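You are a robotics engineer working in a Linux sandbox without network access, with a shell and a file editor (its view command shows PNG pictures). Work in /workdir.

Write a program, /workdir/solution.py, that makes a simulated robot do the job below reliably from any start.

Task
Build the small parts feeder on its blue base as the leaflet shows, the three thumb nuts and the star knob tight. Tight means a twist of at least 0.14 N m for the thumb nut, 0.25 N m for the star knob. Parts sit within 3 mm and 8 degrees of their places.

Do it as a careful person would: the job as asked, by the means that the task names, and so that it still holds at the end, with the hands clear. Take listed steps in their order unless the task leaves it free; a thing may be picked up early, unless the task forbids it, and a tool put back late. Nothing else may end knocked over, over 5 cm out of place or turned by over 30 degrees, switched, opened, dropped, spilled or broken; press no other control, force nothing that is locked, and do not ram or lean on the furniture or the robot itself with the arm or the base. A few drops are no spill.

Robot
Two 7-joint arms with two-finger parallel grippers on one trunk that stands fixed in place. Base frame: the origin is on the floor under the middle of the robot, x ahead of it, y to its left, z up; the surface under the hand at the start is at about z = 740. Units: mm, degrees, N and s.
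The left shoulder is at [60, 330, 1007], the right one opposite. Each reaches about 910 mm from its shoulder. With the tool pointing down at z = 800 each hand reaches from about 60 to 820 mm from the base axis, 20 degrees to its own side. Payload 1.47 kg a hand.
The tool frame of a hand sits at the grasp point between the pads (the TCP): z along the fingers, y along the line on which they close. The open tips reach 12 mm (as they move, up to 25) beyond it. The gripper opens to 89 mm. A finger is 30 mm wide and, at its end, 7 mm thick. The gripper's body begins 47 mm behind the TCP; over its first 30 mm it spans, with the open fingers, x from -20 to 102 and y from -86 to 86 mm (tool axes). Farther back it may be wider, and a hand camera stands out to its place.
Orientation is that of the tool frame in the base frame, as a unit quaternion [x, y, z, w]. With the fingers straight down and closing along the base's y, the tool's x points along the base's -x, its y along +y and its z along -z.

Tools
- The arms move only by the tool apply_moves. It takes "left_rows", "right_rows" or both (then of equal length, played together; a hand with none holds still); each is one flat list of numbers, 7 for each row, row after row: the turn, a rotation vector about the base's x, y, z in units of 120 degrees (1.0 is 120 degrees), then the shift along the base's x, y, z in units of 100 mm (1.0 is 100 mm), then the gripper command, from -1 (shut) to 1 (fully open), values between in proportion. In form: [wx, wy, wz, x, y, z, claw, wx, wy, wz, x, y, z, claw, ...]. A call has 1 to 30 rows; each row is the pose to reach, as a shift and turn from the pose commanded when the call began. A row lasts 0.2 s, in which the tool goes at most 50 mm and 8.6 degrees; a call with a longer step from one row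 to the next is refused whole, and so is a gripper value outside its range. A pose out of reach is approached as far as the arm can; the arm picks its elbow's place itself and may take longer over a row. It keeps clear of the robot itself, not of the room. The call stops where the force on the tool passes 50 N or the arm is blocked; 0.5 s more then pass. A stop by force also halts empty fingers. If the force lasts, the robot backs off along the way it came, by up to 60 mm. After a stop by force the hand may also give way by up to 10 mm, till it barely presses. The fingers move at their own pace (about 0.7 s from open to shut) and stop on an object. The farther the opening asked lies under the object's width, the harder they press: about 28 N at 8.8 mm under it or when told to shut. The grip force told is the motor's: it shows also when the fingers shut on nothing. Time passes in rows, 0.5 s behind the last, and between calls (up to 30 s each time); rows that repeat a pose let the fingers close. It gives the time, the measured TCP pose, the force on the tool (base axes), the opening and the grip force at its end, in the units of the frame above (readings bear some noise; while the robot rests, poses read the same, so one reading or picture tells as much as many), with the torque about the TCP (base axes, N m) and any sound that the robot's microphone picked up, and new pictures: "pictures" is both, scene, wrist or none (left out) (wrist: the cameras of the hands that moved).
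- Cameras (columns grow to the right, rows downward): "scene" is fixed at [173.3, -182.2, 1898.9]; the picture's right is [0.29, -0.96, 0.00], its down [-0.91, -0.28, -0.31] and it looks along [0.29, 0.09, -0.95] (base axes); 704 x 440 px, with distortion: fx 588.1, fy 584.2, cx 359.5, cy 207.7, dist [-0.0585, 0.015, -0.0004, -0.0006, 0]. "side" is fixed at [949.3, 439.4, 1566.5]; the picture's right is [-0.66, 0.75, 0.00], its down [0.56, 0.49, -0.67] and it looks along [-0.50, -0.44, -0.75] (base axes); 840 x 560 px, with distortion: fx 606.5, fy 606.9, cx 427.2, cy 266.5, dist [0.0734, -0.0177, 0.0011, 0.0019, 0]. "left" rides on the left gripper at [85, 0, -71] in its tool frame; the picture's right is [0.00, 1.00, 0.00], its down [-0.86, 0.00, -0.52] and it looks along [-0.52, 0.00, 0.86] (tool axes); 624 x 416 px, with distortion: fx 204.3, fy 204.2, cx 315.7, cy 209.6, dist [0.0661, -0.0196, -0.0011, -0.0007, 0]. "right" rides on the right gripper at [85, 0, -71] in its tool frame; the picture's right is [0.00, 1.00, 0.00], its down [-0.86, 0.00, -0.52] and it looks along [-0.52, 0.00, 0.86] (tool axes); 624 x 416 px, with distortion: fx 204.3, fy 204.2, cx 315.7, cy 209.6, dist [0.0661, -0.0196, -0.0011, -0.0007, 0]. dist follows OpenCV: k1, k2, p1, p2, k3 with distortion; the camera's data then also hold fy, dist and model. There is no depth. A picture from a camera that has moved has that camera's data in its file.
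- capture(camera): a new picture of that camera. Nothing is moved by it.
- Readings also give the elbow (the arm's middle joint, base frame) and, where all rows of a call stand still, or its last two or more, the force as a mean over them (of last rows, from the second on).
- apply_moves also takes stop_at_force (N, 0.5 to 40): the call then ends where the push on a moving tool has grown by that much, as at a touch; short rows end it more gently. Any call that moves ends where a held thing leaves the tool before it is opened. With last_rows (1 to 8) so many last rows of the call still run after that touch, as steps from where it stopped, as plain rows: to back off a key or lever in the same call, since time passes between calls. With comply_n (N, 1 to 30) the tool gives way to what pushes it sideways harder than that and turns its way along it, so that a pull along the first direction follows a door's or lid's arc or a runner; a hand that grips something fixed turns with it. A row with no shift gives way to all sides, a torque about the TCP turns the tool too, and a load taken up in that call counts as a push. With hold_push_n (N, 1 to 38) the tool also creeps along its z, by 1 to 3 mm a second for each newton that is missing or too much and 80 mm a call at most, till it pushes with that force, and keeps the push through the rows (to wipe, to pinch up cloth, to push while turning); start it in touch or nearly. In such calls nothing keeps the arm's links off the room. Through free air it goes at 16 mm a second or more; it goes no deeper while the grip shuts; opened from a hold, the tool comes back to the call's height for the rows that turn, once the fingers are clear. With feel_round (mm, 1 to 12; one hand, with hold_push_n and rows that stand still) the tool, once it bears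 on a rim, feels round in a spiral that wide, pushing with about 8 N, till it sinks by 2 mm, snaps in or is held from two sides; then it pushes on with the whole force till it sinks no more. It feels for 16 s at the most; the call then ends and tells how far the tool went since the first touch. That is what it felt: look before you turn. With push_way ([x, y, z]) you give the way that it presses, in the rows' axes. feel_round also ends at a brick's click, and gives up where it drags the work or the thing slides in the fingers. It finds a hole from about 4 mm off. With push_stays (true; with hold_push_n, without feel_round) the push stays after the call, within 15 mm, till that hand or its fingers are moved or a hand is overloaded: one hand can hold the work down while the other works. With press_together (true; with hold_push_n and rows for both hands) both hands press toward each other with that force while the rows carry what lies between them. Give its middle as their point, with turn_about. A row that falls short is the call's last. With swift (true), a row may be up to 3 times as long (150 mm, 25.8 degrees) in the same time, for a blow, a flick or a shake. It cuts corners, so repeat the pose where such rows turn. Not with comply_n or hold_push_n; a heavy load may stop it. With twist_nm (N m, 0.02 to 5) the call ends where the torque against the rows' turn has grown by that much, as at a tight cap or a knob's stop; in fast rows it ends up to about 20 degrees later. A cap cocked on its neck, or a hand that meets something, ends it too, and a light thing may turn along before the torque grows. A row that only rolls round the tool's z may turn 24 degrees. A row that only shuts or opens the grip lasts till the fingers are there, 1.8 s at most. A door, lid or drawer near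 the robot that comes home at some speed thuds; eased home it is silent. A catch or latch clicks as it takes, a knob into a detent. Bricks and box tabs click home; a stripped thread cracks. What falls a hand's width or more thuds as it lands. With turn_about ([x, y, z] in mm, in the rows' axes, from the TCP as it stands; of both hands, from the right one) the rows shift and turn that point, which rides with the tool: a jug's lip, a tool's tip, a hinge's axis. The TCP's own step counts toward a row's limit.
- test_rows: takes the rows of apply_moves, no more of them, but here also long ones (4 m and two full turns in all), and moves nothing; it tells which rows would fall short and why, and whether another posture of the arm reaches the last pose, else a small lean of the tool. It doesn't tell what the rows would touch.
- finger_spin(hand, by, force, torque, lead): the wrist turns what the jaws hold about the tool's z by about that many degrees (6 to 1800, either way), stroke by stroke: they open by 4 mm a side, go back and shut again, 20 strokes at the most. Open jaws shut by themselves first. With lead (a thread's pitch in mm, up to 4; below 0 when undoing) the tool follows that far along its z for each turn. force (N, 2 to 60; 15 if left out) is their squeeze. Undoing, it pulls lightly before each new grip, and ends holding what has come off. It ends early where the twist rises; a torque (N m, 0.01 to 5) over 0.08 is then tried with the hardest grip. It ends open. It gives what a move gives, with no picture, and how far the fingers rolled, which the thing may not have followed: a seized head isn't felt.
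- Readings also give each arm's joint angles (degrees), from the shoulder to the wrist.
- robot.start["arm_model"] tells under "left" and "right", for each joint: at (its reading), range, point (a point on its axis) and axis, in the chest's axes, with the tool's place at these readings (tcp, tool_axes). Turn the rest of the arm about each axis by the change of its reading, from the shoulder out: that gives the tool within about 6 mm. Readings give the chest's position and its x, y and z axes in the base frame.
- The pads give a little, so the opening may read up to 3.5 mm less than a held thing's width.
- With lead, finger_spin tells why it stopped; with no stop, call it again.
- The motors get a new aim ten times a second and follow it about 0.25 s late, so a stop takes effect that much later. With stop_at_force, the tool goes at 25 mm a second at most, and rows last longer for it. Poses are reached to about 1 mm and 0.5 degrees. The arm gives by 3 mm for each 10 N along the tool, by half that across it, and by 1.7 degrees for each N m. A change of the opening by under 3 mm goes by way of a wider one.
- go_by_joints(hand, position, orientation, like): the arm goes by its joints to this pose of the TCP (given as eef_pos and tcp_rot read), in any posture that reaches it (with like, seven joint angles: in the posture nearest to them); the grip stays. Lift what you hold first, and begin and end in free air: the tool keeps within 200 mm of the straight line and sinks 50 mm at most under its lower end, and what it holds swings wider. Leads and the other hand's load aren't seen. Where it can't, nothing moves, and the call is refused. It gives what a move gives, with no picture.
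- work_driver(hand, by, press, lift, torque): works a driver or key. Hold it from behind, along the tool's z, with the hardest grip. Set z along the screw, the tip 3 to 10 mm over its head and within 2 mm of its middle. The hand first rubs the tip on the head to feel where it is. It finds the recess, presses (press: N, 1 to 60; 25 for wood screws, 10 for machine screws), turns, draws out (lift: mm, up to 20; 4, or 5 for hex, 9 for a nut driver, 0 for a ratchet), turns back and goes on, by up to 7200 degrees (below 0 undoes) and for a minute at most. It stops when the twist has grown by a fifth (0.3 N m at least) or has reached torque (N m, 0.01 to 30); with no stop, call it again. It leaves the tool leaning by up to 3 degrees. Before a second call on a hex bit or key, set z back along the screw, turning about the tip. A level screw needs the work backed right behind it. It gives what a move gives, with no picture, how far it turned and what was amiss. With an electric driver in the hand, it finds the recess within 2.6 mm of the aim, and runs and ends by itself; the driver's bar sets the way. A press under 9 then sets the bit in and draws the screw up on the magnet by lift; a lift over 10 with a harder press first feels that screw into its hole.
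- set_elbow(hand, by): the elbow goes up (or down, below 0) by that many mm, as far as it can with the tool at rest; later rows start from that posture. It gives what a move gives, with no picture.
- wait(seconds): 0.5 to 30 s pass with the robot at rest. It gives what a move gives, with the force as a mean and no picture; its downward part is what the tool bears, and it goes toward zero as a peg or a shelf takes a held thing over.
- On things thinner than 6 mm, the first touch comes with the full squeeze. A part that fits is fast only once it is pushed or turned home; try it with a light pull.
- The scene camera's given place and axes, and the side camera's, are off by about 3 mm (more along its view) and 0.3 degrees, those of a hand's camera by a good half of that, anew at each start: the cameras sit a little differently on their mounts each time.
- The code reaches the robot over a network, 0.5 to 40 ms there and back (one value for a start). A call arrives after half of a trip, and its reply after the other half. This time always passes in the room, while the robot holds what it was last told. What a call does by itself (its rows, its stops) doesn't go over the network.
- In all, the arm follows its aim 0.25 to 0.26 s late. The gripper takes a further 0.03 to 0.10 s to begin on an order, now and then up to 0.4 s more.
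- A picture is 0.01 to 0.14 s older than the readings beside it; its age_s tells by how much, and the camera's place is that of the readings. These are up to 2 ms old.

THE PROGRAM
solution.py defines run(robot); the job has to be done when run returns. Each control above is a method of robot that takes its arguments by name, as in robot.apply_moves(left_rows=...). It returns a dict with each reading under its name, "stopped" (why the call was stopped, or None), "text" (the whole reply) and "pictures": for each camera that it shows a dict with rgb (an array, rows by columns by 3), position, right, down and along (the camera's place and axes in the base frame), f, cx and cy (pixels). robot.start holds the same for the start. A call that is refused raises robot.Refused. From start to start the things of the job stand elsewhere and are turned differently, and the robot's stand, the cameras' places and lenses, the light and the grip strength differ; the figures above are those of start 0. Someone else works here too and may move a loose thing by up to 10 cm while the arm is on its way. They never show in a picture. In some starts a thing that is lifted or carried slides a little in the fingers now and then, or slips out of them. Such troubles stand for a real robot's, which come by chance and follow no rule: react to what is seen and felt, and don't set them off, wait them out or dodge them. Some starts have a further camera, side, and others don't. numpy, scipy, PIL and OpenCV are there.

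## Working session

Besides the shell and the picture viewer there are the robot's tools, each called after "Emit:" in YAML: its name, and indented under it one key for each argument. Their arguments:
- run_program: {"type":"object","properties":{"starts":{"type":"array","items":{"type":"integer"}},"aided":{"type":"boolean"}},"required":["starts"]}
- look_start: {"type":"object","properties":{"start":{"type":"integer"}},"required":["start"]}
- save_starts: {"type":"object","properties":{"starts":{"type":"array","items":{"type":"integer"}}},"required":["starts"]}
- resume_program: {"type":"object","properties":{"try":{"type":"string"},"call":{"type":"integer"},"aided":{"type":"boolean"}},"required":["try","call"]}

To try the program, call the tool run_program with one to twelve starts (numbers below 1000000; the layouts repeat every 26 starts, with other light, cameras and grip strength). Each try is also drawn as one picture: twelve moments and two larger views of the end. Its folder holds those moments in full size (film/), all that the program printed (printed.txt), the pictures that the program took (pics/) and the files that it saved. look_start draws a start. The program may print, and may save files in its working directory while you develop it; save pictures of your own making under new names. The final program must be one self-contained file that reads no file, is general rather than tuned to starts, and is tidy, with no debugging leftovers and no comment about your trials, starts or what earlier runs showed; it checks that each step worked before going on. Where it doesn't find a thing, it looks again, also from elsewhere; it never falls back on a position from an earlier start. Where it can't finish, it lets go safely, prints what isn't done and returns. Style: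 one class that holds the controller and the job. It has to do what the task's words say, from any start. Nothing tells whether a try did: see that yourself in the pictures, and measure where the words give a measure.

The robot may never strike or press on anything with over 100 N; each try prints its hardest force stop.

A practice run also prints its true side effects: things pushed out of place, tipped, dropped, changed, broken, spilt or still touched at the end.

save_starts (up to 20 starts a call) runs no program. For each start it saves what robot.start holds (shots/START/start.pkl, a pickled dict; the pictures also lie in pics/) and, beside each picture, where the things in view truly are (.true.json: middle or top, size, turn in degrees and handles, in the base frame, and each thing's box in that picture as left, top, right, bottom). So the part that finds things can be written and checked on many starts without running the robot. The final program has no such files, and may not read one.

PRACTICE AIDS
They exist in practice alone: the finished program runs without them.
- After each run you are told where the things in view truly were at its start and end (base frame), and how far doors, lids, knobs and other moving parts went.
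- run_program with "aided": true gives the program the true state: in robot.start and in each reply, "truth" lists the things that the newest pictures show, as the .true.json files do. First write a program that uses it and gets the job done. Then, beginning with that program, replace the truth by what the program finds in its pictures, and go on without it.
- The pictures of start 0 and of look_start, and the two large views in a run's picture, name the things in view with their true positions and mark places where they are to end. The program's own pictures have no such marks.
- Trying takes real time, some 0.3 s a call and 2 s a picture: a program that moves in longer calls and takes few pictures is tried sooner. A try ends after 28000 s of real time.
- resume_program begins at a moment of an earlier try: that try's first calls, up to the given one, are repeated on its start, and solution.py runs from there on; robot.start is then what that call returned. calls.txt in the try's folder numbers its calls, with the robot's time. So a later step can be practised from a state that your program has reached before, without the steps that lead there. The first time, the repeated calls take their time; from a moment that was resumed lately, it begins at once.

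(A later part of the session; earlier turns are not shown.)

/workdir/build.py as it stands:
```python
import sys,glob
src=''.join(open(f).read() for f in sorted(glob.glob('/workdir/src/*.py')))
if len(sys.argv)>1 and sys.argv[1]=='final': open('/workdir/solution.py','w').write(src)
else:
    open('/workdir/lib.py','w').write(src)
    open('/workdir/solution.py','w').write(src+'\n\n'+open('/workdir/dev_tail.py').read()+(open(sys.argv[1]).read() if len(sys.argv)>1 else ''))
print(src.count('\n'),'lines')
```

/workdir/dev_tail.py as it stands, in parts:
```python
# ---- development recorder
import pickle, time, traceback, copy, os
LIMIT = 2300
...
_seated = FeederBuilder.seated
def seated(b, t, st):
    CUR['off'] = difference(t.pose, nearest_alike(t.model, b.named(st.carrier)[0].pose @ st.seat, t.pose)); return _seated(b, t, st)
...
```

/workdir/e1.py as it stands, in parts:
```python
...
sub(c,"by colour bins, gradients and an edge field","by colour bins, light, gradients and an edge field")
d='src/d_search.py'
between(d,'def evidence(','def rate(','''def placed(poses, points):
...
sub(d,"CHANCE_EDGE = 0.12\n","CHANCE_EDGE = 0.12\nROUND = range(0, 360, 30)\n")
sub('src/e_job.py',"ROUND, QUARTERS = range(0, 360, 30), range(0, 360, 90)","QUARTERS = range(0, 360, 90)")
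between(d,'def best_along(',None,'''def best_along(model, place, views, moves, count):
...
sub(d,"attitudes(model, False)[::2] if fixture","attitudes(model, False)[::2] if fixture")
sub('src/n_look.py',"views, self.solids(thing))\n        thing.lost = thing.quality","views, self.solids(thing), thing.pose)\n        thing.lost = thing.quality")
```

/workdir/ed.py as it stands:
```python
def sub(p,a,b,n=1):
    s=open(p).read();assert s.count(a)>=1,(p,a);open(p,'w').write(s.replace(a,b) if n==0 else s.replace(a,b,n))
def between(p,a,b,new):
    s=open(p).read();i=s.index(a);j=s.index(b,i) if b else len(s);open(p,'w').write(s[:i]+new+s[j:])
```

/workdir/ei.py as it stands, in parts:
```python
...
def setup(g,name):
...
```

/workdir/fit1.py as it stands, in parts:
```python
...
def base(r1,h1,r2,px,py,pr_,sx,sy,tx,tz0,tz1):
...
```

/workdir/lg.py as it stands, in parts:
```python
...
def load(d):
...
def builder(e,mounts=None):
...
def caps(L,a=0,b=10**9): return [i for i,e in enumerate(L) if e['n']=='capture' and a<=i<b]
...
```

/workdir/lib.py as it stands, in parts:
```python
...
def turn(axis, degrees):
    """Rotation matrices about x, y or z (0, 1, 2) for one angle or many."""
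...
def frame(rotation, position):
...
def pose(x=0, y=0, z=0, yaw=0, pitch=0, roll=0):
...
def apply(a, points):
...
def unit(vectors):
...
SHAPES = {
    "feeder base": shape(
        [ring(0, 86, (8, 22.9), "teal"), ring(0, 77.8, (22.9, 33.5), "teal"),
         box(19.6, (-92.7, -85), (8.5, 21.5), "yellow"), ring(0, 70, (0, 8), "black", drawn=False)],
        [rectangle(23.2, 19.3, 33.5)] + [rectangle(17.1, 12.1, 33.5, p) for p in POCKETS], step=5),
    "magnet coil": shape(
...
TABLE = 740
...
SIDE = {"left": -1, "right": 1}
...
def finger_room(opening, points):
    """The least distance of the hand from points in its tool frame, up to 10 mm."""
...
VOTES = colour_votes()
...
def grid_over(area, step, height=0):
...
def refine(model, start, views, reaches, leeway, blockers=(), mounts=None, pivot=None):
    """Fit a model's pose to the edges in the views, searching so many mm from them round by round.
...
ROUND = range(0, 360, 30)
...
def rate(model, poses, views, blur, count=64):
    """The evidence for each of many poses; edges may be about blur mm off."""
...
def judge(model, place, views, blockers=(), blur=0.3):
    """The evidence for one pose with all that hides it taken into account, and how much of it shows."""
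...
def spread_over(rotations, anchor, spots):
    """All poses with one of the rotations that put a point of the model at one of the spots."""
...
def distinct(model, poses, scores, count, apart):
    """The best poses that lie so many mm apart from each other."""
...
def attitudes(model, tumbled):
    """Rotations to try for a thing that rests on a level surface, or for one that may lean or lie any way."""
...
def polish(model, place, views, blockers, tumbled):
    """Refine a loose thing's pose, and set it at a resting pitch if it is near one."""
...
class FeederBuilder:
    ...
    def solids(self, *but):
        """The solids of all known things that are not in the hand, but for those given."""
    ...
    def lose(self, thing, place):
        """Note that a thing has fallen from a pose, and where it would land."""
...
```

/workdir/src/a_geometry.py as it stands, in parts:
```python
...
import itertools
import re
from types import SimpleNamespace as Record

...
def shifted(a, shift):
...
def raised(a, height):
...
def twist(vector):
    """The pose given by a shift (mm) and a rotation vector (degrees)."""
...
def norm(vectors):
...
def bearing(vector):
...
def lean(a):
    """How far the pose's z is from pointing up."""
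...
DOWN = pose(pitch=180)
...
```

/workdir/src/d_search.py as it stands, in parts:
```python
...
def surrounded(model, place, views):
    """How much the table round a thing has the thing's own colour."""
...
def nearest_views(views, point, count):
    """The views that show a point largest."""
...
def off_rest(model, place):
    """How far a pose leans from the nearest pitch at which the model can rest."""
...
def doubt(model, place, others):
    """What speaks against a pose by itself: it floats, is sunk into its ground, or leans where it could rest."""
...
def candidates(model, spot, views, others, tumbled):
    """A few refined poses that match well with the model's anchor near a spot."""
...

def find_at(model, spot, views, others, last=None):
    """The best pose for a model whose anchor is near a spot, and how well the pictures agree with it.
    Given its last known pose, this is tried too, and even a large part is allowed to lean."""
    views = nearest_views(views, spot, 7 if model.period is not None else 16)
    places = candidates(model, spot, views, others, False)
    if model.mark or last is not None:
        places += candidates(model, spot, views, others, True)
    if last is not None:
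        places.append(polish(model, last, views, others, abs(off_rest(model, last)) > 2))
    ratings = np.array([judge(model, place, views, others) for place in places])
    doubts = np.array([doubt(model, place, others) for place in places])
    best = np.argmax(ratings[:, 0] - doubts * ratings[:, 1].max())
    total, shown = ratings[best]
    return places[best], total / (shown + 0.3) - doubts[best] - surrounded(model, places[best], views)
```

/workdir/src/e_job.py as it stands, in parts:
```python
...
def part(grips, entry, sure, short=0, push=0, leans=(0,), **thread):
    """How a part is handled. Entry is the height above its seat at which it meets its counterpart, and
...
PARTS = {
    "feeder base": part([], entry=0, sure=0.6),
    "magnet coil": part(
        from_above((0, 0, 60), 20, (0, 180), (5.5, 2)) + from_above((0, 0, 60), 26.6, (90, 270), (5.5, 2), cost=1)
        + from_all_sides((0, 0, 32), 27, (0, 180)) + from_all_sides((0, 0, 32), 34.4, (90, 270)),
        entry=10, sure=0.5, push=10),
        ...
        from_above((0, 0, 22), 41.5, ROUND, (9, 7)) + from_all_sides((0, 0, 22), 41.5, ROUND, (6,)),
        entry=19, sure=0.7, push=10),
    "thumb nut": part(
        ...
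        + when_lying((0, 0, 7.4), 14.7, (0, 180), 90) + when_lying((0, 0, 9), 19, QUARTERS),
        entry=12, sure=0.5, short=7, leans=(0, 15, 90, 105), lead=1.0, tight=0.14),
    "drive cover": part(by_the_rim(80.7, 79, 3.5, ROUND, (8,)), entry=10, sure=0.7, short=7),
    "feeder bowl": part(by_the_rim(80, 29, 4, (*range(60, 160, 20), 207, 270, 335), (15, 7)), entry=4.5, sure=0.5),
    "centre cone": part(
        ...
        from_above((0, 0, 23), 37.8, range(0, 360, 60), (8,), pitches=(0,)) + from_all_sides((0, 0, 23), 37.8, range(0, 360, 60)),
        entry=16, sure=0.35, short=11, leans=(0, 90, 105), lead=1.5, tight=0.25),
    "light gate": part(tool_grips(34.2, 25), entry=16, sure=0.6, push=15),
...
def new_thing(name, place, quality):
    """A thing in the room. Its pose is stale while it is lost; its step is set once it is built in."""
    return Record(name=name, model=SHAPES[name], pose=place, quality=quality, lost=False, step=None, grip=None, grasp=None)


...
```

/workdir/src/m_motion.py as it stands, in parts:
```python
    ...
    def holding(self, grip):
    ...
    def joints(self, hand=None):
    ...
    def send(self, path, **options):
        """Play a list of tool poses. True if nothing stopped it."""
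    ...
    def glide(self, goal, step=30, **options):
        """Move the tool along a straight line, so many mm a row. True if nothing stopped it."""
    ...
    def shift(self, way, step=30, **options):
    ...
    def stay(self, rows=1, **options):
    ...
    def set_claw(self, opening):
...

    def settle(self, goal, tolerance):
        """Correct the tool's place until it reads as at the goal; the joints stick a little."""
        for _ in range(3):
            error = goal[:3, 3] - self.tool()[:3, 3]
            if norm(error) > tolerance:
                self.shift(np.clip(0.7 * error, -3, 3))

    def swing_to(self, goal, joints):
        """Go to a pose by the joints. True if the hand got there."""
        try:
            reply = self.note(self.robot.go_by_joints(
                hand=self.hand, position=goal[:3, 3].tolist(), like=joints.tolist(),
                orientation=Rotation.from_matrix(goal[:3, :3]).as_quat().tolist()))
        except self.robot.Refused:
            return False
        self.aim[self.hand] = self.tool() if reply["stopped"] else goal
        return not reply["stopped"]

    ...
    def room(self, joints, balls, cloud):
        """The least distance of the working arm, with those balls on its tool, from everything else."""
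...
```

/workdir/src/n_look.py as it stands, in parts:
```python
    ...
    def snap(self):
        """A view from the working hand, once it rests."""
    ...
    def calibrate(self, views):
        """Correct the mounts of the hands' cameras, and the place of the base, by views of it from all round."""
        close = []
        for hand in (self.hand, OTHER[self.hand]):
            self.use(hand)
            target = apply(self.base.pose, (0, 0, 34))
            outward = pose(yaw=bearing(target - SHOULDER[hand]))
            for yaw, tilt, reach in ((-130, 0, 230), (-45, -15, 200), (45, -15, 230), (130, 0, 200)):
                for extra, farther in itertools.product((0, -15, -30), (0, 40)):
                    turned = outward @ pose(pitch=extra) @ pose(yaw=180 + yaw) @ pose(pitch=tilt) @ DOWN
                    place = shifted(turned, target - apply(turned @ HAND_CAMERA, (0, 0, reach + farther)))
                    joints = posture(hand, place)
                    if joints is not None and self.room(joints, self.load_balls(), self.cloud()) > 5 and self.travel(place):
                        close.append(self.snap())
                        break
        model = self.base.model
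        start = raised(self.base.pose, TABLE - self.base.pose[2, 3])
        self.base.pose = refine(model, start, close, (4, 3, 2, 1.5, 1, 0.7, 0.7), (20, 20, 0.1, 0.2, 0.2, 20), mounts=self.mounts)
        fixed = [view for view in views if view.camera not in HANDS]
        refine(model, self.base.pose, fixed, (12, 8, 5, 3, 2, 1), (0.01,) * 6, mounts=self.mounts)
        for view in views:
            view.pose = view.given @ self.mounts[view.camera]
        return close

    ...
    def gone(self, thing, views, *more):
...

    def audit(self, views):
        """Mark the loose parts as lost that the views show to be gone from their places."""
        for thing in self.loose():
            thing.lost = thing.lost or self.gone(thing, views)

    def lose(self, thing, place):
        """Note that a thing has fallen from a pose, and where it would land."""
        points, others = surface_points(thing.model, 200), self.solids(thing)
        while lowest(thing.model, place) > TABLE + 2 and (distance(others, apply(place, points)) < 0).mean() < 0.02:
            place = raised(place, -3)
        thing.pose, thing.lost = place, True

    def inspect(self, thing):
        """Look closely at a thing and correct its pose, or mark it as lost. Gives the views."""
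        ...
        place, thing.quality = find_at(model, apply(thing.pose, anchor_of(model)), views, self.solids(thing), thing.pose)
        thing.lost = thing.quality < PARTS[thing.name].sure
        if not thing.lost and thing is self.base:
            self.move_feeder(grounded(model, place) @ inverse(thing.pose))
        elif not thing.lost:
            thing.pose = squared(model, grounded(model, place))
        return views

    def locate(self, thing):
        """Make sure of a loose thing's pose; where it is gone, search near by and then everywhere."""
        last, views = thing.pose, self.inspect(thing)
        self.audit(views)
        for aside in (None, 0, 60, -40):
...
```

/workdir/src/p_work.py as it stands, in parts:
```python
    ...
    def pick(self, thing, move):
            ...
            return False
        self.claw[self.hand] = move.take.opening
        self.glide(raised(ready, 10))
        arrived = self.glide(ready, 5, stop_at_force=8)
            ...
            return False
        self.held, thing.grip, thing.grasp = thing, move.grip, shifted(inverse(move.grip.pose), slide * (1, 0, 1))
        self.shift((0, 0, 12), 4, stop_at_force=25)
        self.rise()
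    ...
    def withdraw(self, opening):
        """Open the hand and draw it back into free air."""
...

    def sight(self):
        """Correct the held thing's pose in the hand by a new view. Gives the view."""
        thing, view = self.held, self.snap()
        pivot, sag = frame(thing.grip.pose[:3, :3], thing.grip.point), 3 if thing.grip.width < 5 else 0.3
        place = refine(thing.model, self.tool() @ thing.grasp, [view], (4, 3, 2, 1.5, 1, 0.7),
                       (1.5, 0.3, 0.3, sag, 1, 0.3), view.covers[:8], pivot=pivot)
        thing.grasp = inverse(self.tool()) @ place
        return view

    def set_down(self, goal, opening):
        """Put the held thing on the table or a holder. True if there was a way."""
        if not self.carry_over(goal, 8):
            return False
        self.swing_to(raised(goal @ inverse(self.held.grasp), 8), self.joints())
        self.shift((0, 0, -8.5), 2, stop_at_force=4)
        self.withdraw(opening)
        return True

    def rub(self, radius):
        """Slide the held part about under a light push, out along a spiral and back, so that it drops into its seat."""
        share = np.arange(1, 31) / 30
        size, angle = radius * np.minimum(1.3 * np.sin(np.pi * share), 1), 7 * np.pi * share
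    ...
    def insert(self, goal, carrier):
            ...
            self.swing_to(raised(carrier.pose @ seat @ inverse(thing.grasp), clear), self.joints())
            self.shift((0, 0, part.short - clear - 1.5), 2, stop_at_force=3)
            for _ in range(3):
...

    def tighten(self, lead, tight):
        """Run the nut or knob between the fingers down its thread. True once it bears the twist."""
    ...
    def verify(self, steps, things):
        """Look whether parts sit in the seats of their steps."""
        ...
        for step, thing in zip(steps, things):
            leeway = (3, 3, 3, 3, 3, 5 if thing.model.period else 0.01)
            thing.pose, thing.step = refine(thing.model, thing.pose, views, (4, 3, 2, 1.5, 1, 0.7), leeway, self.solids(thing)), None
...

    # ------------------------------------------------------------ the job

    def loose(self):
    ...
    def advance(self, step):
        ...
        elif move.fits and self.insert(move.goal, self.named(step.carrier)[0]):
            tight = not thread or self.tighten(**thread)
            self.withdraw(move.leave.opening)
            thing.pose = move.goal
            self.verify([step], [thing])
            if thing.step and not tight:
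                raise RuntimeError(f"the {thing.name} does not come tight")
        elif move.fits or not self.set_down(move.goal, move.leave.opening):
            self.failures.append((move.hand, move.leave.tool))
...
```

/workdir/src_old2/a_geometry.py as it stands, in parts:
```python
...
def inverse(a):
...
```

```bash
cd /workdir && export OMP_NUM_THREADS=1 OPENBLAS_NUM_THREADS=1 && cat > y5.py <<'E'
from ei import *
import lib
name='feeder bowl';m=SHAPES[name];G=pickle.load(open('v/close_bowl.pkl','rb'));V0=lib.VOTES.copy()
for k in (14,15,17,19,22,24):
    g=G[k];b,V,th=setup(g,name);o=b.solids(th)
    T=[t for e in g['es'] for t in e['r'].get('truth') or [] if t['name'].endswith(name)][0]
    C=[]
    for d in ROUND:
        Rm=turn(2,d)@turn(1,T['tilt'])@turn(2,T['yaw']-d);Q=polish(m,frame(Rm,T['centre']-Rm@m.centre),V,o,True);C.append((judge(m,Q,V,o),Q))
    j,Q=max(C,key=lambda c:c[0][0])
    b.lose(th,pose(*b.base.pose[:2,3],930,yaw=-88));spot=apply(th.pose,m.centre);step=12
    print(k,m.centre,spot,apply(Q,m.centre))
    window=np.outer((-1,1),(1,1))*step*2
    poses=spread_over(attitudes(m,True),m.centre,spot+np.vstack([grid_over(window,step,z).reshape(-1,3) for z in np.arange(-3,3)*step]))
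    for w in(1,0):
        lib.VOTES[:]=V0*w
        for blur in (6,3):
            sc=rate(m,poses,V,blur,64);s=distinct(m,poses,sc,8,14)
            print('  ',w,blur,'true',rate(m,np.array([Q@pose(yaw=a) for a in(0,90,180)]),V,blur,64),'best',sc.max().round(2),np.array([apply(x,m.centre)-T['centre'] for x in s[:4]]).round().tolist())
    lib.VOTES[:]=V0
E
python3 y5.py
```

```text
14 [ 3.81 -5.09 22.05] [501.17 -31.07 886.05] [512.57 -30.65 892.33]
   1 6 true [3.9  3.23 3.5 ] best 3.42 [[1.0, -1.0, -6.0], [-11.0, -1.0, -42.0], [-11.0, -1.0, -42.0], [1.0, -1.0, -18.0]]
   1 3 true [3.99 3.19 3.44] best 3.1 [[1.0, -1.0, -6.0], [1.0, -1.0, -30.0], [1.0, -1.0, -42.0], [-11.0, -1.0, -42.0]]
   0 6 true [1.62 1.07 1.48] best 1.5 [[1.0, -1.0, -6.0], [-11.0, -1.0, -42.0], [-11.0, -1.0, -42.0], [1.0, -1.0, -30.0]]
   0 3 true [1.71 1.03 1.42] best 1.18 [[1.0, -1.0, -6.0], [-11.0, -1.0, -42.0], [1.0, -1.0, -42.0], [-11.0, -1.0, -42.0]]
15 [ 3.81 -5.09 22.05] [501.17 -31.07 886.05] [512.57 -30.6  892.44]
   1 6 true [4.99 4.73 4.4 ] best 4.6 [[-11.0, -1.0, -42.0], [-11.0, -1.0, -42.0], [-11.0, 11.0, -42.0], [1.0, 11.0, -42.0]]
   1 3 true [5.14 4.78 4.54] best 4.45 [[-11.0, -1.0, -42.0], [-11.0, -1.0, -42.0], [-11.0, -1.0, -42.0], [1.0, -1.0, -42.0]]
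   0 6 true [2.18 1.85 1.55] best 1.79 [[-11.0, 11.0, -42.0], [-11.0, -1.0, -30.0], [-11.0, -1.0, -42.0], [-11.0, -1.0, -42.0]]
   0 3 true [2.33 1.9  1.68] best 1.69 [[-11.0, -1.0, -30.0], [-11.0, 11.0, -42.0], [-11.0, -1.0, -42.0], [1.0, -1.0, -42.0]]
17 [ 3.81 -5.09 22.05] [501.17 -31.07 886.05] [488.48 -33.33 890.65]
   1 6 true [3.83 3.47 3.42] best 3.66 [[12.0, 2.0, -28.0], [24.0, 14.0, -28.0], [0.0, 14.0, -40.0], [12.0, 14.0, -28.0]]
   1 3 true [3.93 3.42 3.45] best 3.56 [[12.0, 2.0, -28.0], [0.0, 14.0, -40.0], [12.0, 2.0, -40.0], [24.0, 2.0, -40.0]]
   0 6 true [1.51 1.33 1.47] best 1.52 [[24.0, 14.0, -40.0], [12.0, 14.0, -16.0], [24.0, 2.0, -28.0], [12.0, 14.0, -40.0]]
   0 3 true [1.6  1.28 1.5 ] best 1.37 [[12.0, 2.0, -40.0], [12.0, 14.0, -40.0], [12.0, 2.0, -28.0], [24.0, 14.0, -40.0]]
19 [ 3.81 -5.09 22.05] [501.17 -31.07 886.05] [497.87 -40.81 890.65]
   1 6 true [3.79 3.11 3.19] best 3.51 [[3.0, -3.0, -29.0], [3.0, 9.0, -41.0], [3.0, -15.0, -41.0], [15.0, -15.0, -41.0]]
   1 3 true [3.87 3.13 3.14] best 3.34 [[3.0, -15.0, -29.0], [3.0, -3.0, -29.0], [15.0, -15.0, -41.0], [3.0, 9.0, -41.0]]
   0 6 true [1.61 1.19 1.41] best 1.44 [[3.0, -3.0, -29.0], [3.0, 9.0, -41.0], [-9.0, -3.0, -5.0], [-9.0, 9.0, -41.0]]
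   0 3 true [1.7  1.21 1.36] best 1.2 [[3.0, -15.0, -29.0], [3.0, -3.0, -29.0], [3.0, 21.0, -41.0], [-9.0, -3.0, -41.0]]
22 [ 3.81 -5.09 22.05] [501.17 -31.07 886.05] [500.55 -31.32 890.11]
   1 6 true [3.59 3.42 3.67] best 3.62 [[1.0, 12.0, -40.0], [1.0, 12.0, -40.0], [13.0, 12.0, -40.0], [1.0, 12.0, -40.0]]
   1 3 true [3.73 3.47 3.59] best 3.47 [[1.0, 12.0, -40.0], [1.0, 12.0, -40.0], [1.0, 24.0, -40.0], [1.0, 12.0, -16.0]]
   0 6 true [1.63 1.27 1.58] best 1.56 [[1.0, 12.0, -40.0], [-11.0, 12.0, -40.0], [13.0, 12.0, -4.0], [13.0, 12.0, -28.0]]
   0 3 true [1.78 1.32 1.5 ] best 1.38 [[1.0, 12.0, -40.0], [13.0, 12.0, -28.0], [13.0, 12.0, -28.0], [1.0, 12.0, -40.0]]
24 [ 3.81 -5.09 22.05] [501.17 -31.07 886.05] [495.72 -19.23 891.95]
   1 6 true [3.73 3.48 3.49] best 3.24 [[5.0, -0.0, -30.0], [5.0, -12.0, -30.0], [17.0, -12.0, -42.0], [17.0, -0.0, -42.0]]
   1 3 true [3.9  3.49 3.44] best 3.22 [[5.0, -12.0, -30.0], [17.0, -12.0, -42.0], [5.0, -12.0, -30.0], [17.0, -0.0, -42.0]]
   0 6 true [1.46 1.28 1.43] best 1.39 [[5.0, -0.0, -30.0], [17.0, -12.0, -42.0], [17.0, -12.0, -30.0], [17.0, -0.0, -30.0]]
   0 3 true [1.63 1.29 1.38] best 1.24 [[17.0, -0.0, -30.0], [17.0, -12.0, -42.0], [5.0, -12.0, -30.0], [17.0, -12.0, -42.0]]
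```

```bash
cd /workdir && export OMP_NUM_THREADS=1 OPENBLAS_NUM_THREADS=1 && python3 - <<'E'
from ed import *
# ---- search
between('src/d_search.py','def find_at(',None,'''def likeliest(model, places, views, others):
    """The pose that the views bear out best, and how well they agree with it."""
    ratings = np.array([judge(model, place, views, others) for place in places])
    doubts = np.array([doubt(model, place, others) for place in places])
    best = np.argmax(ratings[:, 0] - doubts * ratings[:, 1].max())
    total, shown = ratings[best]
    return places[best], total / (shown + 0.3) - doubts[best] - surrounded(model, places[best], views)


def find_at(model, spot, views, others, last=None):
    """The best pose for a model whose anchor is near a spot, and how well the pictures agree with it.
    Given its last known pose, this is tried too, and even a large part is allowed to lean."""
    views = nearest_views(views, spot, 7 if model.period is not None else 16)
    places = candidates(model, spot, views, others, False)
    if model.mark or last is not None:
        places += candidates(model, spot, views, others, True)
    if last is not None:
        places.append(polish(model, last, views, others, abs(off_rest(model, last)) > 2))
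    return likeliest(model, places, views, others)
''')
# ---- motion
sub('src/m_motion.py','''        """Go to a pose by the joints. True if the hand got there."""''','''        """Go to a pose by the joints, or else straight if it is near. True if the hand got there."""''')
sub('src/m_motion.py','''        except self.robot.Refused:
            return False
        self.aim''','''        except self.robot.Refused:
            return np.abs(joints - self.joints()).max() < 25 and self.glide(goal, 10)
        self.aim''')
sub('src/m_motion.py','''    def settle(self''','''    def roll_to(self, goal, step, **options):
        """Let the fingers open or shut, then roll the tool to a pose, so many degrees a row. True if nothing stopped it."""
        start = self.aim[self.hand]
        angle = bearing(goal[:3, :2].T @ start[:3, 0])
        rolls = np.linspace(angle - np.clip(angle, -6, 6), 0, int(abs(angle) / step) + 2)
        try:
            return self.send([start] + [goal @ pose(yaw=roll) for roll in rolls], **options)
        except self.robot.Refused:
            self.stay()
            return self.glide(goal, **options)

    def settle(self''')
# ---- looking
sub('src/n_look.py','''        start = raised(self.base.pose, TABLE - self.base.pose[2, 3])
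''','''        starts = spread_over(self.base.pose[None, :3, :3], np.zeros(3),
                             grid_over(self.base.pose[:2, 3] + [(-20, -20), (20, 20)], 2, TABLE).reshape(-1, 3))
        start = starts[rate(model, starts, close, 2).argmax()].astype(float)
''')
between('src/n_look.py','    def audit(','    def lose(','''    def audit(self, views, point):
        """Mark the loose parts round a point as lost that the views show to be gone from their places."""
        for thing in self.loose():
            if not (thing.lost or thing.checked) and norm(thing.pose[:3, 3] - point) < 150 + thing.model.radius:
                thing.lost = self.gone(thing, views)

''')
sub('src/n_look.py','''        thing.lost = thing.quality < PARTS[thing.name].sure
''','''        thing.lost, thing.checked = thing.quality < PARTS[thing.name].sure, True
''')
sub('src/n_look.py','self.audit(views)','self.audit(views, last[:3, 3])')
sub('src/e_job.py','''    """A thing in the room. Its pose is stale while it is lost; its step is set once it is built in."""
    return Record(name=name, model=SHAPES[name], pose=place, quality=quality, lost=False, step=None, grip=None, grasp=None)''','''    """A thing in the room. Its pose is stale while it is lost; it is checked if it has had a close look
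    since anything was last picked up; its step is set once it is built in."""
    return Record(name=name, model=SHAPES[name], pose=place, quality=quality, lost=False, checked=False,
                  step=None, grip=None, grasp=None)''')
# ---- work
sub('src/p_work.py','''        self.claw[self.hand] = move.take.opening
        self.glide''','''        for other in self.things:
            other.checked = False
        self.claw[self.hand] = move.take.opening
        self.glide''')
between('src/p_work.py','    def tighten(','    def seated(','''    def free_roll(self, tool, opening, cloud):
        """The least and the greatest roll that the open hand can make at a pose, 150 degrees apart at the most."""
        def free(roll):
            return (abs(self.joints()[6] + SIDE[self.hand] * roll) < 165
                    and finger_room(opening, apply(inverse(tool @ pose(yaw=roll)), cloud.data)) > 3)

        low, high = (way * len(list(itertools.takewhile(free, way * np.arange(1, 16)))) for way in (-10, 10))
        low = max(low, min(-70, high - 150))
        return low, min(high, low + 150)

    def tighten(self, goal, tight, squeeze):
        """Start the held nut or knob on its thread and run it down stroke by stroke. Once it is snug,
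        a slow stroke with the hardest grip tries the twist. True if it bears that."""
        thing, hand, cloud = self.held, self.hand, self.cloud()
        start, opening = self.tool() @ thing.grasp, 2 * np.ptp(thing.model.corners[:, 0]) / 2 + 8
        yaw = bearing(self.tool()[:3, 1]) - 90
        tool = pose(*start[:2, 3], (goal @ inverse(thing.grasp))[2, 3], yaw=yaw) @ DOWN
        low, high = self.free_roll(tool, opening, cloud)
        rolls = [*range(0, low, -8), *range(low, high + 1, 8)]
        self.send([start @ pose(yaw=-roll) @ inverse(thing.grasp) for roll in rolls], hold_push_n=4, push_way=[0, 0, -1])
        thing.pose, self.held, snug = goal, None, False
        self.set_claw(opening)
        self.swing_to(tool @ pose(yaw=rolls[-1]), self.joints())
        for _ in range(6000 // (high - low + 20)):
            self.claw[hand] = opening
            self.roll_to(tool @ pose(yaw=low), 23)
            self.claw[hand] = 0 if snug else thing.grip.width - squeeze
            end, step, limit = (min(high, low + 70), 3, 1.25 * tight) if snug else (high, 23, 0.1)
            turned = self.roll_to(raised(tool, -0.6) @ pose(yaw=end), step, twist_nm=limit)
            if not self.holding(thing.grip):
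                return False
            if snug and (not turned or abs(self.reading[f"{hand}_ft_torque"][2]) > tight):
                return True
            snug = not turned
            tool = shifted(tool, np.clip(np.multiply(self.reading[f"{hand}_wrist_force"], (0.06, 0.06, 0)), -0.5, 0.5))
        return False

''')
sub('src/p_work.py','2 * np.ptp(thing.model.corners[:, 0]) / 2 + 8','np.ptp(thing.model.corners[:, 0]) + 8')
sub('src/p_work.py','self.shift((0, 0, part.short - clear - 1.5), 2, stop_at_force=3)','self.shift((0, 0, (0 if part.thread else part.short) - clear - 1.5), 2, stop_at_force=3)')
sub('src/e_job.py','short=7, leans=(0, 15, 90, 105), lead=1.0, tight=0.14)','short=8, leans=(0, 15, 90, 105), tight=0.14, squeeze=10)')
sub('src/e_job.py','short=11, leans=(0, 90, 105), lead=1.5, tight=0.25)','short=12.5, leans=(0, 90, 105), tight=0.25, squeeze=4.5)')
sub('src/e_job.py','entry=12, sure=0.5,','entry=12, sure=0.75,')
sub('src/e_job.py','entry=19, sure=0.7,','entry=19, sure=1.1,')
sub('src/e_job.py','entry=4.5, sure=0.5','entry=4.5, sure=0.9')
between('src/p_work.py','            leeway = (3, 3, 3, 3, 3, 5','    # ------------------------------------------------------------ the job','''            others, thing.step = self.solids(thing), None
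            places = [polish(thing.model, thing.pose, views, others, tumbled) for tumbled in (False, True)]
            thing.pose, thing.quality = likeliest(thing.model, places, views, others)
            if thing.quality < 0.5 * PARTS[thing.name].sure or not self.seated(thing, step):
                self.locate(thing)
                self.seated(thing, step)

''')
sub('src/p_work.py','''            tight = not thread or self.tighten(**thread)
            self.withdraw(move.leave.opening)
            thing.pose = move.goal
            self.verify([step], [thing])
            if thing.step and not tight:
                raise RuntimeError(f"the {thing.name} does not come tight")
''','''            tight = thread and self.tighten(move.goal, **thread)
            self.withdraw(move.leave.opening)
            thing.pose = move.goal
            self.verify([step], [thing])
            if thread and norm(thing.pose[:2, 3] - move.goal[:2, 3]) < 4 and not (tight and thing.step):
                thing.step = None
                raise RuntimeError(f"the {thing.name} does not run down tight on its thread")
''')
sub('src/a_geometry.py','import re\n','')
sub('dev_tail.py','import pickle, time,','import re, pickle, time,')
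E
sed -n 1,200p mock.py
```

```text
# kinematic mock: exercises control flow and planning with perfect vision.  python3 mock.py START...
import sys,pickle,time,traceback,os
src=open('/workdir/solution.py').read()
os.makedirs('/tmp/mock',exist_ok=True)
G={'__name__':'sol'};exec(compile(src,'solution.py','exec'),G);globals().update({k:v for k,v in G.items() if not k.startswith('__')})
class Ref(Exception): pass
class Mock:
    Refused=Ref
    def __init__(s):
        s.T={h:PARK[h].copy() for h in HANDS};s.q={h:posture(h,PARK[h]) for h in HANDS};s.o=dict.fromkeys(HANDS,89.);s.t=0;s.n=0
        s.start=dict(s.rep(),pictures=dict.fromkeys(HANDS+('scene',)))
    def rep(s,why=None):
        r=dict(t=s.t,stopped=why,text='');s.n+=1
        for h in HANDS: r.update({h+'_eef_pos':s.T[h][:3,3].round(1).tolist(),h+'_tcp_rot':Rotation.from_matrix(s.T[h][:3,:3]).as_quat(),h+'_joint angles':s.q[h],h+'_opening':s.o[h],h+'_wrist_force':[0,0,0],h+'_ft_torque':[0,0,0],h+'_grip_force':0})
        return r
    def apply_moves(s,left_rows=None,right_rows=None,**k):
        h='left' if left_rows else 'right';R=np.reshape(left_rows or right_rows,(-1,7));T0=s.T[h];prev=T0
        assert len(R)<=30 and np.abs(R[:,6]).max()<=1
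        for r in R:
            T=frame(Rotation.from_rotvec(r[:3]*120,degrees=True).as_matrix()@T0[:3,:3],T0[:3,3]+r[3:6]*100)
            d=difference(T,prev);assert norm(d[:3])<=50 and norm(d[3:])<=8.6,d
            s.t+=max(.2,norm(d[:3])/25*('stop_at_force' in k));prev=T
        s.T[h]=T;s.t+=.5;Q=postures(h,T)
        if len(Q): s.q[h]=Q[(np.abs(Q-s.q[h]).max(1)+10*strain(Q)).argmin()]
        else: print('   unreachable row',brief(T))
        s.o[h]=(R[-1,6]+1)/2*89
        if s.o[h]<1: s.o[h]=CUR['w']
        return s.rep()
    def go_by_joints(s,hand,position,orientation,like):
        s.T[hand]=frame(Rotation.from_quat(orientation).as_matrix(),position);s.t+=np.abs(s.q[hand]-like).max()/52+1;s.q[hand]=np.array(like);return s.rep()
    def finger_spin(s,hand,**k):
        s.t+=150;s.o[hand]+=8;return s.rep('the twist at the wrist rose to the torque asked for')
    def wait(s,seconds): s.t+=seconds;return s.rep()
    def __getattr__(s,n): raise AttributeError(n)
def settled(t,P):
    P=P.copy();tl=lean(P)
    if P[2,3]<TABLE+60 and not CUR['b'].on_feeder(Record(pose=P,model=t.model)):
        want=0 if tl<30 else 90 if tl<150 else 180
        if abs(tl-want)>1 and t.name in('thumb nut','centre cone','star knob') or tl<30: P=pose(*P[:3,3])@frame(swing(P[:3,2],unit(P[:3,2]*(1,1,0)) if want==90 else (0,0,1-want/90))@P[:3,:3],(0,0,0))
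        P=raised(P,TABLE-lowest(t.model,P))
    return P
F=FeederBuilder
def picture(b,cam): return Record(pose=b.tool(cam if cam in HANDS else None)@HAND_CAMERA,covers=[],camera=cam)
F.picture=picture;G['develop']=lambda v,t:v
G['refine']=lambda m,st,*a,**k:st
G['judge']=lambda *a,**k:np.array([1.,1.])
def find_at(m,spot,views,others):
    t=min((t for t in CUR['b'].things if t.model is m),key=lambda t:norm(apply(t.pose,anchor_of(m))-spot));return t.pose,1.5
G['find_at']=find_at
_pick=F.pick
def pick(b,t,m): CUR['w']=m.grip.width;return _pick(b,t,m)
F.pick=pick
_sd=F.set_down
def set_down(b,*m):
    t=b.held;r=_sd(b,*m)
    if r: t.pose=settled(t,t.pose)
    return r
F.set_down=set_down
G['flush']=lambda:None
for s in map(int,sys.argv[1:]):
    TRACE.clear();b=CUR['b']=F(Mock());t0=time.process_time()
    for n,P,q in pickle.load(open(f'/workdir/v/found{s}.pkl','rb')): b.things.append(new_thing(n,P,q))
    b.base=b.things[0];w=b.named('holders')[0].pose[:2,3];b.area=w+[(-80,-405),(600,765)];b.tints=dict.fromkeys(b.mounts);b.survey=lambda:None
    for st in STEPS[:int(os.environ.get('STEP',0))]:
        t=next(t for t in b.loose() if t.name==st.name);t.pose=b.named(st.carrier)[0].pose@st.seat;t.step=st
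    if os.environ.get('HOOK'): exec(open(os.environ['HOOK']).read())
    try: b.build()
    except Exception: print(traceback.format_exc()[-500:])
    open(f'/tmp/mock/{s}.txt','w').write('\n'.join(TRACE)+'\n')
    print(s,'t',round(b.robot.t),'calls',b.robot.n,'cpu',round(time.process_time()-t0),'rests',sum('set_down' in l for l in TRACE),'failed',sum('FAILED' in l for l in TRACE),'open',len(b.open_steps()),flush=True)
```

```bash
cd /workdir && export OMP_NUM_THREADS=1 OPENBLAS_NUM_THREADS=1 && python3 - <<'E'
from ed import *
between('src/p_work.py','    def sight(','    def set_down(','''    def sight(self):
        """Correct the held thing's pose in the hand by a new view; it may have slid down or tipped. Gives the view."""
        thing, view, tool = self.held, self.snap(), self.tool()
        model, fingers, by_rim = thing.model, view.covers[:8], thing.grip.width < 5
        start, pivot = tool @ thing.taken, frame(thing.grip.pose[:3, :3], thing.grip.point)
        down = unit(tool[:3, 1] * tool[2, 1] - (0, 0, 1))
        tilts = range(-12, 13, 3)
        trials = np.array([shifted(start, slide * down) @ pivot @ pose(pitch=pitch, roll=roll) @ inverse(pivot)
                           for slide in np.arange(-3, 20, 1.5) for pitch in tilts for roll in (tilts if by_rim else [0])])
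        seeds = [start, *distinct(model, trials, rate(model, trials, [view], 1), 5, 3)]
        places = [refine(model, seed, [view], (4, 3, 2, 1.5, 1, 0.7), (1.5, 0.3, 0.3, 3 if by_rim else 0.3, 1, 0.3),
                         fingers, pivot=pivot) for seed in seeds]
        totals, shown = np.transpose([judge(model, place, [view], fingers) for place in places])
        best = totals.argmax() if totals.max() > totals[0] + 0.15 * shown[0] else 0
        self.debug = totals, shown, places
        thing.grasp = inverse(tool) @ places[best]
        if best:
            thing.taken = thing.grasp
        return view

''')
sub('src/p_work.py','''        self.held, thing.grip, thing.grasp = thing, move.grip, shifted(inverse(move.grip.pose), slide * (1, 0, 1))
''','''        self.held, thing.grip = thing, move.grip
        thing.grasp = thing.taken = shifted(inverse(move.grip.pose), slide * (1, 0, 1))
''')
sub('src/e_job.py','step=None, grip=None, grasp=None)','step=None, grip=None, taken=None, grasp=None)')
E
python3 build.py
cat > es.py <<'E'
# offline test of sight on logged in-hand pictures
from lg import *
M=pickle.load(open('v/mounts.pkl','rb'))
for run in sys.argv[1:]:
    L=load(run);last=None;out={}
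    for i in caps(L):
        e=L[i];st=e['state']
        if st['held'] is None: last=None;continue
        b=builder(e,M.get(run));t=b.held;v=view(e,M.get(run));b.snap=lambda:v
        if last is None: n=0;t.taken=getattr(t,'taken',None) if getattr(t,'taken',None) is not None else t.grasp
        else: t.taken=last
        n+=1
        if n>4: continue
        before=b.tool()@t.taken;b.sight();last=t.taken;P=b.tool()@t.grasp
        T=[x for x in e['r'].get('truth') or [] if x['name'].endswith(t.name)]
        if not T: continue
        c=apply(P,t.model.centre);x=min(T,key=lambda x:norm(c-x['centre']));d=c-x['centre'];d0=apply(before,t.model.centre)-x['centre']
        tot,sh,pl=b.debug;gain=(tot.max()-tot[0])/sh[0]
        if norm(d)>2.8 or norm(d0)>3.5 or gain>.1 or abs(lean(P)-x['tilt'])>3.5: print(run[4:],i,t.name,n,'d0',d0.round(1),'d',d.round(1),f"t{lean(before):.0f}>{lean(P):.0f}/{x['tilt']} q{tot[0]/sh[0]:.2f} gain{gain:.2f}",flush=True)
        else: out.setdefault(t.name,[]).append([*d,lean(P)-x['tilt'],tot[0]/sh[0]])
    for k,a in out.items(): print('   ',k,len(a),np.mean(a,0).round(1),np.std(a,0).round(1))
    del L
E
(python3 es.py 011_start7 011_start4 011_start12 011_start19 > o1.txt &  python3 es.py 011_start0 011_start2 011_start13 011_start14 > o2.txt; wait); cat o1.txt o2.txt | cut -c1-150
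```

```text
1951 lines
start7 167 spring pack 1 d0 [ 0.5  0.1 10.6] d [0.5 0.1 0. ] t0>0/0 q0.58 gain0.88
start7 177 spring pack 3 d0 [ 2.   0.3 -1.3] d [-0.1 -0.3 -0.7] t2>5/7 q1.21 gain0.21
start7 493 thumb nut 1 d0 [-0.2 -0.9 -0.2] d [-0.3 -0.8  0.2] t105>105/109 q1.23 gain0.03
start7 616 drive cover 1 d0 [ 1.9 -0.4  3.7] d [0.4 0.1 1. ] t0>2/1 q0.81 gain0.00
start7 620 drive cover 2 d0 [ 1.7 -0.7  3.6] d [ 0.4 -0.6  1.3] t2>1/0 q0.38 gain0.00
start7 674 feeder bowl 1 d0 [-4.3 -0.3 24.4] d [-1.5 -0.5 -1.5] t1>9/10 q0.38 gain1.07
start7 678 feeder bowl 2 d0 [  0.9  -0.3 -12.4] d [-0.3 -0.5  0.6] t8>2/1 q0.71 gain0.56
    magnet coil 2 [ 0.1 -0.4  0.1  0.   0.9] [0.2 0.6 0.2 0.8 0.4]
    spring pack 8 [-0.1 -0.1 -0.1  0.1  1.1] [0.2 0.4 0.4 0.6 0.3]
    drive plate 2 [0.1 0.1 0.1 0.4 1.7] [0.1 0.1 0.1 0.  0. ]
    thumb nut 6 [-0.4  0.2  0.3  0.5  1.8] [0.3 0.5 0.2 0.2 0. ]
    feeder bowl 2 [-0.4 -0.4  0.3 -0.   1.2] [0.1 0.2 0.1 0.1 0. ]
start4 94 magnet coil 2 d0 [-0.2  0.6 -0.5] d [-0.2 -2.3  1.2] t0>5/1 q0.83 gain0.30
start4 319 drive plate 1 d0 [-0.1 -0.1 -0.4] d [ 0.7 -1.4 -2.6] t0>2/0 q1.36 gain0.18
    magnet coil 1 [ 0.2 -0.6 -0.   0.4  1.5] [0. 0. 0. 0. 0.]
    spring pack 6 [-0.3  0.2 -0.2  0.2  1.1] [0.3 0.6 0.3 0.4 0.3]
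    drive plate 9 [ 0.4 -0.2 -0.7  0.8  1.6] [0.4 0.6 0.8 0.6 0.3]
    thumb nut 2 [-0.8  0.9 -0.1  0.5  1.6] [0.5 0.1 0.2 0.  0. ]
start12 480 feeder bowl 1 d0 [-0.7  0.2  3.7] d [ 0.1 -0.   0.9] t0>2/1 q0.86 gain0.00
start12 484 feeder bowl 2 d0 [-0.6  0.2  3.7] d [-0.2 -0.4  2. ] t1>0/0 q0.74 gain0.02
start12 491 feeder bowl 3 d0 [-1.5  0.1  3.3] d [-0.8 -0.4  1.6] t1>0/0 q0.73 gain0.02
start12 497 feeder bowl 4 d0 [-1.2  0.1  3.3] d [-0.6 -0.4  1.5] t1>0/0 q0.70 gain0.11
    magnet coil 2 [ 0.3 -0.9 -0.3  1.6  0.8] [0.3 0.8 0.1 1.4 0.4]
    spring pack 6 [-0.3 -0.2 -0.1  0.2  1.1] [0.3 0.3 0.3 0.4 0.3]
    drive plate 2 [-0.  -0.1  0.4  0.3  1.8] [0.1 0.2 0.1 0.  0.1]
    thumb nut 6 [ 0.2  0.  -0.2  0.3  1.5] [0.5 0.2 0.4 0.2 0.5]
    drive cover 2 [-0.2 -0.4  0.4 -0.2  0.6] [0.2 0.3 0.1 0.2 0.4]
    feeder bowl 24 [-0.4 -0.3  0.3  0.1  1. ] [0.3 0.3 0.5 0.3 0.2]
start0 401 thumb nut 1 d0 [-1.3  2.4 -1.1] d [ -1.2   2.2 -11.5] t90>81/104 q0.10 gain0.38
start0 484 thumb nut 1 d0 [ 1.  -1.   0.9] d [ 0.5 -0.6  0.7] t90>102/100 q1.62 gain0.28
start0 653 thumb nut 1 d0 [ 1.6 -0.3  1.4] d [  0.7  -0.3 -14.5] t90>102/89 q0.97 gain0.32
start0 689 thumb nut 1 d0 [-0.4 -0.1  0.3] d [-0.2 -0.1 -0. ] t90>78/90 q1.08 gain0.28
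start0 721 thumb nut 1 d0 [ 0.3  0.1 -2.9] d [ 0.9  0.4 -1.9] t0>12/172 q1.25 gain0.49
start0 757 thumb nut 1 d0 [ 0.4 -0.3  0.6] d [ 0.5 -0.4  0.6] t172>175/180 q1.77 gain0.22
start0 788 thumb nut 1 d0 [ 0.8 -0.6  0.5] d [ 0.1 -0.2 -0.8] t105>114/112 q1.85 gain0.16
start0 926 thumb nut 2 d0 [-0.5  0.6  1.4] d [-0.9  0.8  1.3] t0>0/0 q1.20 gain0.14
start0 971 drive cover 1 d0 [ 2.2 -2.1  9.9] d [ 1.  -0.3 -1.1] t0>3/3 q0.37 gain0.69
start0 1211 centre cone 2 d0 [-0.6  0.3  2.3] d [ 0.3 -0.3  2. ] t1>1/0 q0.29 gain0.12
start0 1217 centre cone 3 d0 [0.1 0.7 1.9] d [1.  0.1 1.6] t0>0/0 q0.33 gain0.13
    magnet coil 2 [-0.   0.   0.2  0.5  1. ] [0.5 0.3 0.3 0.1 0.4]
    spring pack 7 [-0.1  0.2 -0.1 -0.5  1.2] [0.4 0.4 0.3 0.5 0.3]
    drive plate 2 [-0.2 -0.3  0.   0.6  2. ] [0.  0.1 0.1 0.  0. ]
    thumb nut 8 [-0.4 -0.  -0.1  0.   1.9] [0.5 0.4 0.6 1.  0.3]
    drive cover 1 [-0.3 -0.1 -0.6  0.2  0.7] [0. 0. 0. 0. 0.]
    feeder bowl 4 [ 0.  -0.6  0.2  0.4  0.9] [0.1 0.2 0.3 0.1 0. ]
    centre cone 6 [0.5 0.2 0.7 0.4 0.1] [0.2 0.6 1.1 0.2 0.2]
start2 94 magnet coil 2 d0 [-0.2 -0.3 -0. ] d [-0.2 -0.4  0.1] t1>1/1 q0.46 gain0.11
start2 384 thumb nut 1 d0 [ 0.7  0.5 -0.1] d [ 0.8  0.5 -0. ] t105>105/109 q1.55 gain0.00
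start2 465 drive cover 1 d0 [-0.1  1.1  2.1] d [-0.2 -0.3  0.6] t0>1/1 q0.40 gain0.38
start2 591 feeder bowl 3 d0 [-1.1  0.1  2.3] d [-0.5 -0.2  1.2] t1>0/0 q0.79 gain0.12
    magnet coil 1 [ 0.3  0.6 -0.5  0.2  1.3] [0. 0. 0. 0. 0.]
    spring pack 6 [0.  0.1 0.1 0.3 0.9] [0.5 0.3 0.3 0.6 0.3]
    drive plate 2 [-0.5  0.1  0.1  0.1  1.9] [0.3 0.1 0.1 0.  0. ]
    thumb nut 6 [-0.5  0.2 -0.1  0.3  1.6] [0.4 0.4 0.3 0.1 0.3]
    drive cover 1 [0.4 0.2 0.6 0.7 0.4] [0. 0. 0. 0. 0.]
    feeder bowl 33 [-0.3 -0.2  0.4  0.1  1. ] [0.3 0.3 0.3 0.2 0.1]
    centre cone 4 [ 0.3 -0.   0.3  0.1  0.4] [0.3 0.2 0.3 0.1 0. ]
start13 140 magnet coil 2 d0 [-0.1 -0.2  0.1] d [-0.5 -0.1  3.1] t0>4/0 q0.34 gain0.17
start13 449 thumb nut 1 d0 [-0.   0.6 -0.6] d [-0.1 -0.3 -3.7] t105>117/72 q0.73 gain0.49
start13 542 thumb nut 1 d0 [ 0.4  0.7 -1.6] d [ 2.1  0.8 -1.6] t0>0/90 q0.71 gain0.04
start13 546 thumb nut 2 d0 [ 0.8  0.6 -2.7] d [ 2.5  0.7 -2.7] t0>0/90 q0.63 gain0.00
start13 552 thumb nut 3 d0 [ 0.4 -0.1 -3. ] d [ 2.9  0.2 -2.9] t0>0/90 q0.70 gain0.03
start13 558 thumb nut 4 d0 [ 1.   0.3 -3.1] d [ 3.5  0.6 -3. ] t0>0/90 q0.68 gain0.15
    magnet coil 1 [-1.  -0.3 -0.5  0.4  1.4] [0. 0. 0. 0. 0.]
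    spring pack 6 [-0.1  0.   0.4  0.1  1.2] [0.3 0.3 0.9 0.3 0.3]
    drive plate 6 [ 0.  -0.3  0.1  0.1  1.6] [0.3 0.2 0.1 0.1 0.1]
    thumb nut 7 [-0.4 -0.1 -0.1  0.5  1.6] [0.3 0.4 0.5 0.9 0.3]
    drive cover 2 [-0.  -0.1  0.8  0.2  0.6] [0.1 0.3 0.2 0.1 0.4]
    feeder bowl 6 [-0.3  0.1 -0.1  0.1  1.2] [0.2 0.4 0.2 0.2 0. ]
    centre cone 8 [-0.5  0.1  0.2  0.3  0.5] [0.5 0.6 0.3 0.4 0.2]
start14 133 spring pack 1 d0 [-0.5  0.6 -0.3] d [ 1.   1.  -8.2] t0>3/1 q0.94 gain0.42
start14 515 drive cover 2 d0 [ 1.1 -0.1  2.6] d [-0.2  0.2  1.1] t1>0/0 q0.32 gain0.12
start14 581 feeder bowl 3 d0 [-1.3 -0.1  2.3] d [-0.7  0.   0.7] t1>0/0 q1.00 gain0.13
start14 713 feeder bowl 1 d0 [-5.7  1.9  2.2] d [-5.3  2.2  0.6] t0>1/1 q0.94 gain0.00
start14 717 feeder bowl 2 d0 [-5.9  1.9  2. ] d [-5.6  2.4  0.4] t1>0/0 q0.95 gain0.00
start14 723 feeder bowl 3 d0 [-5.6  1.8  1.7] d [-5.3  2.4  0.1] t1>0/0 q0.93 gain0.00
start14 729 feeder bowl 4 d0 [-5.4  2.   1.8] d [-5.1  2.5  0.6] t1>0/0 q0.82 gain0.00
    magnet coil 2 [-0.2  0.1 -0.1 -0.6  1.3] [0.3 0.  0.  0.2 0.2]
    spring pack 7 [-0.2 -0.   0.1 -0.1  1.1] [0.4 0.2 0.4 0.4 0.4]
    drive plate 2 [-0.1  0.3 -0.3 -0.1  2.1] [0.4 0.  0.4 0.3 0. ]
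    thumb nut 6 [-0.4  0.3  0.1  0.1  1.6] [0.4 0.3 0.4 0.5 0.3]
    drive cover 1 [ 0.   0.3  0.2 -0.5  1.1] [0. 0. 0. 0. 0.]
    feeder bowl 7 [-0.4 -0.1  0.2  0.2  1.1] [0.3 0.3 0.2 0.3 0.1]
    centre cone 16 [-0.1 -0.   0.4  0.4  1. ] [0.3 0.3 0.3 0.4 0.4]
```

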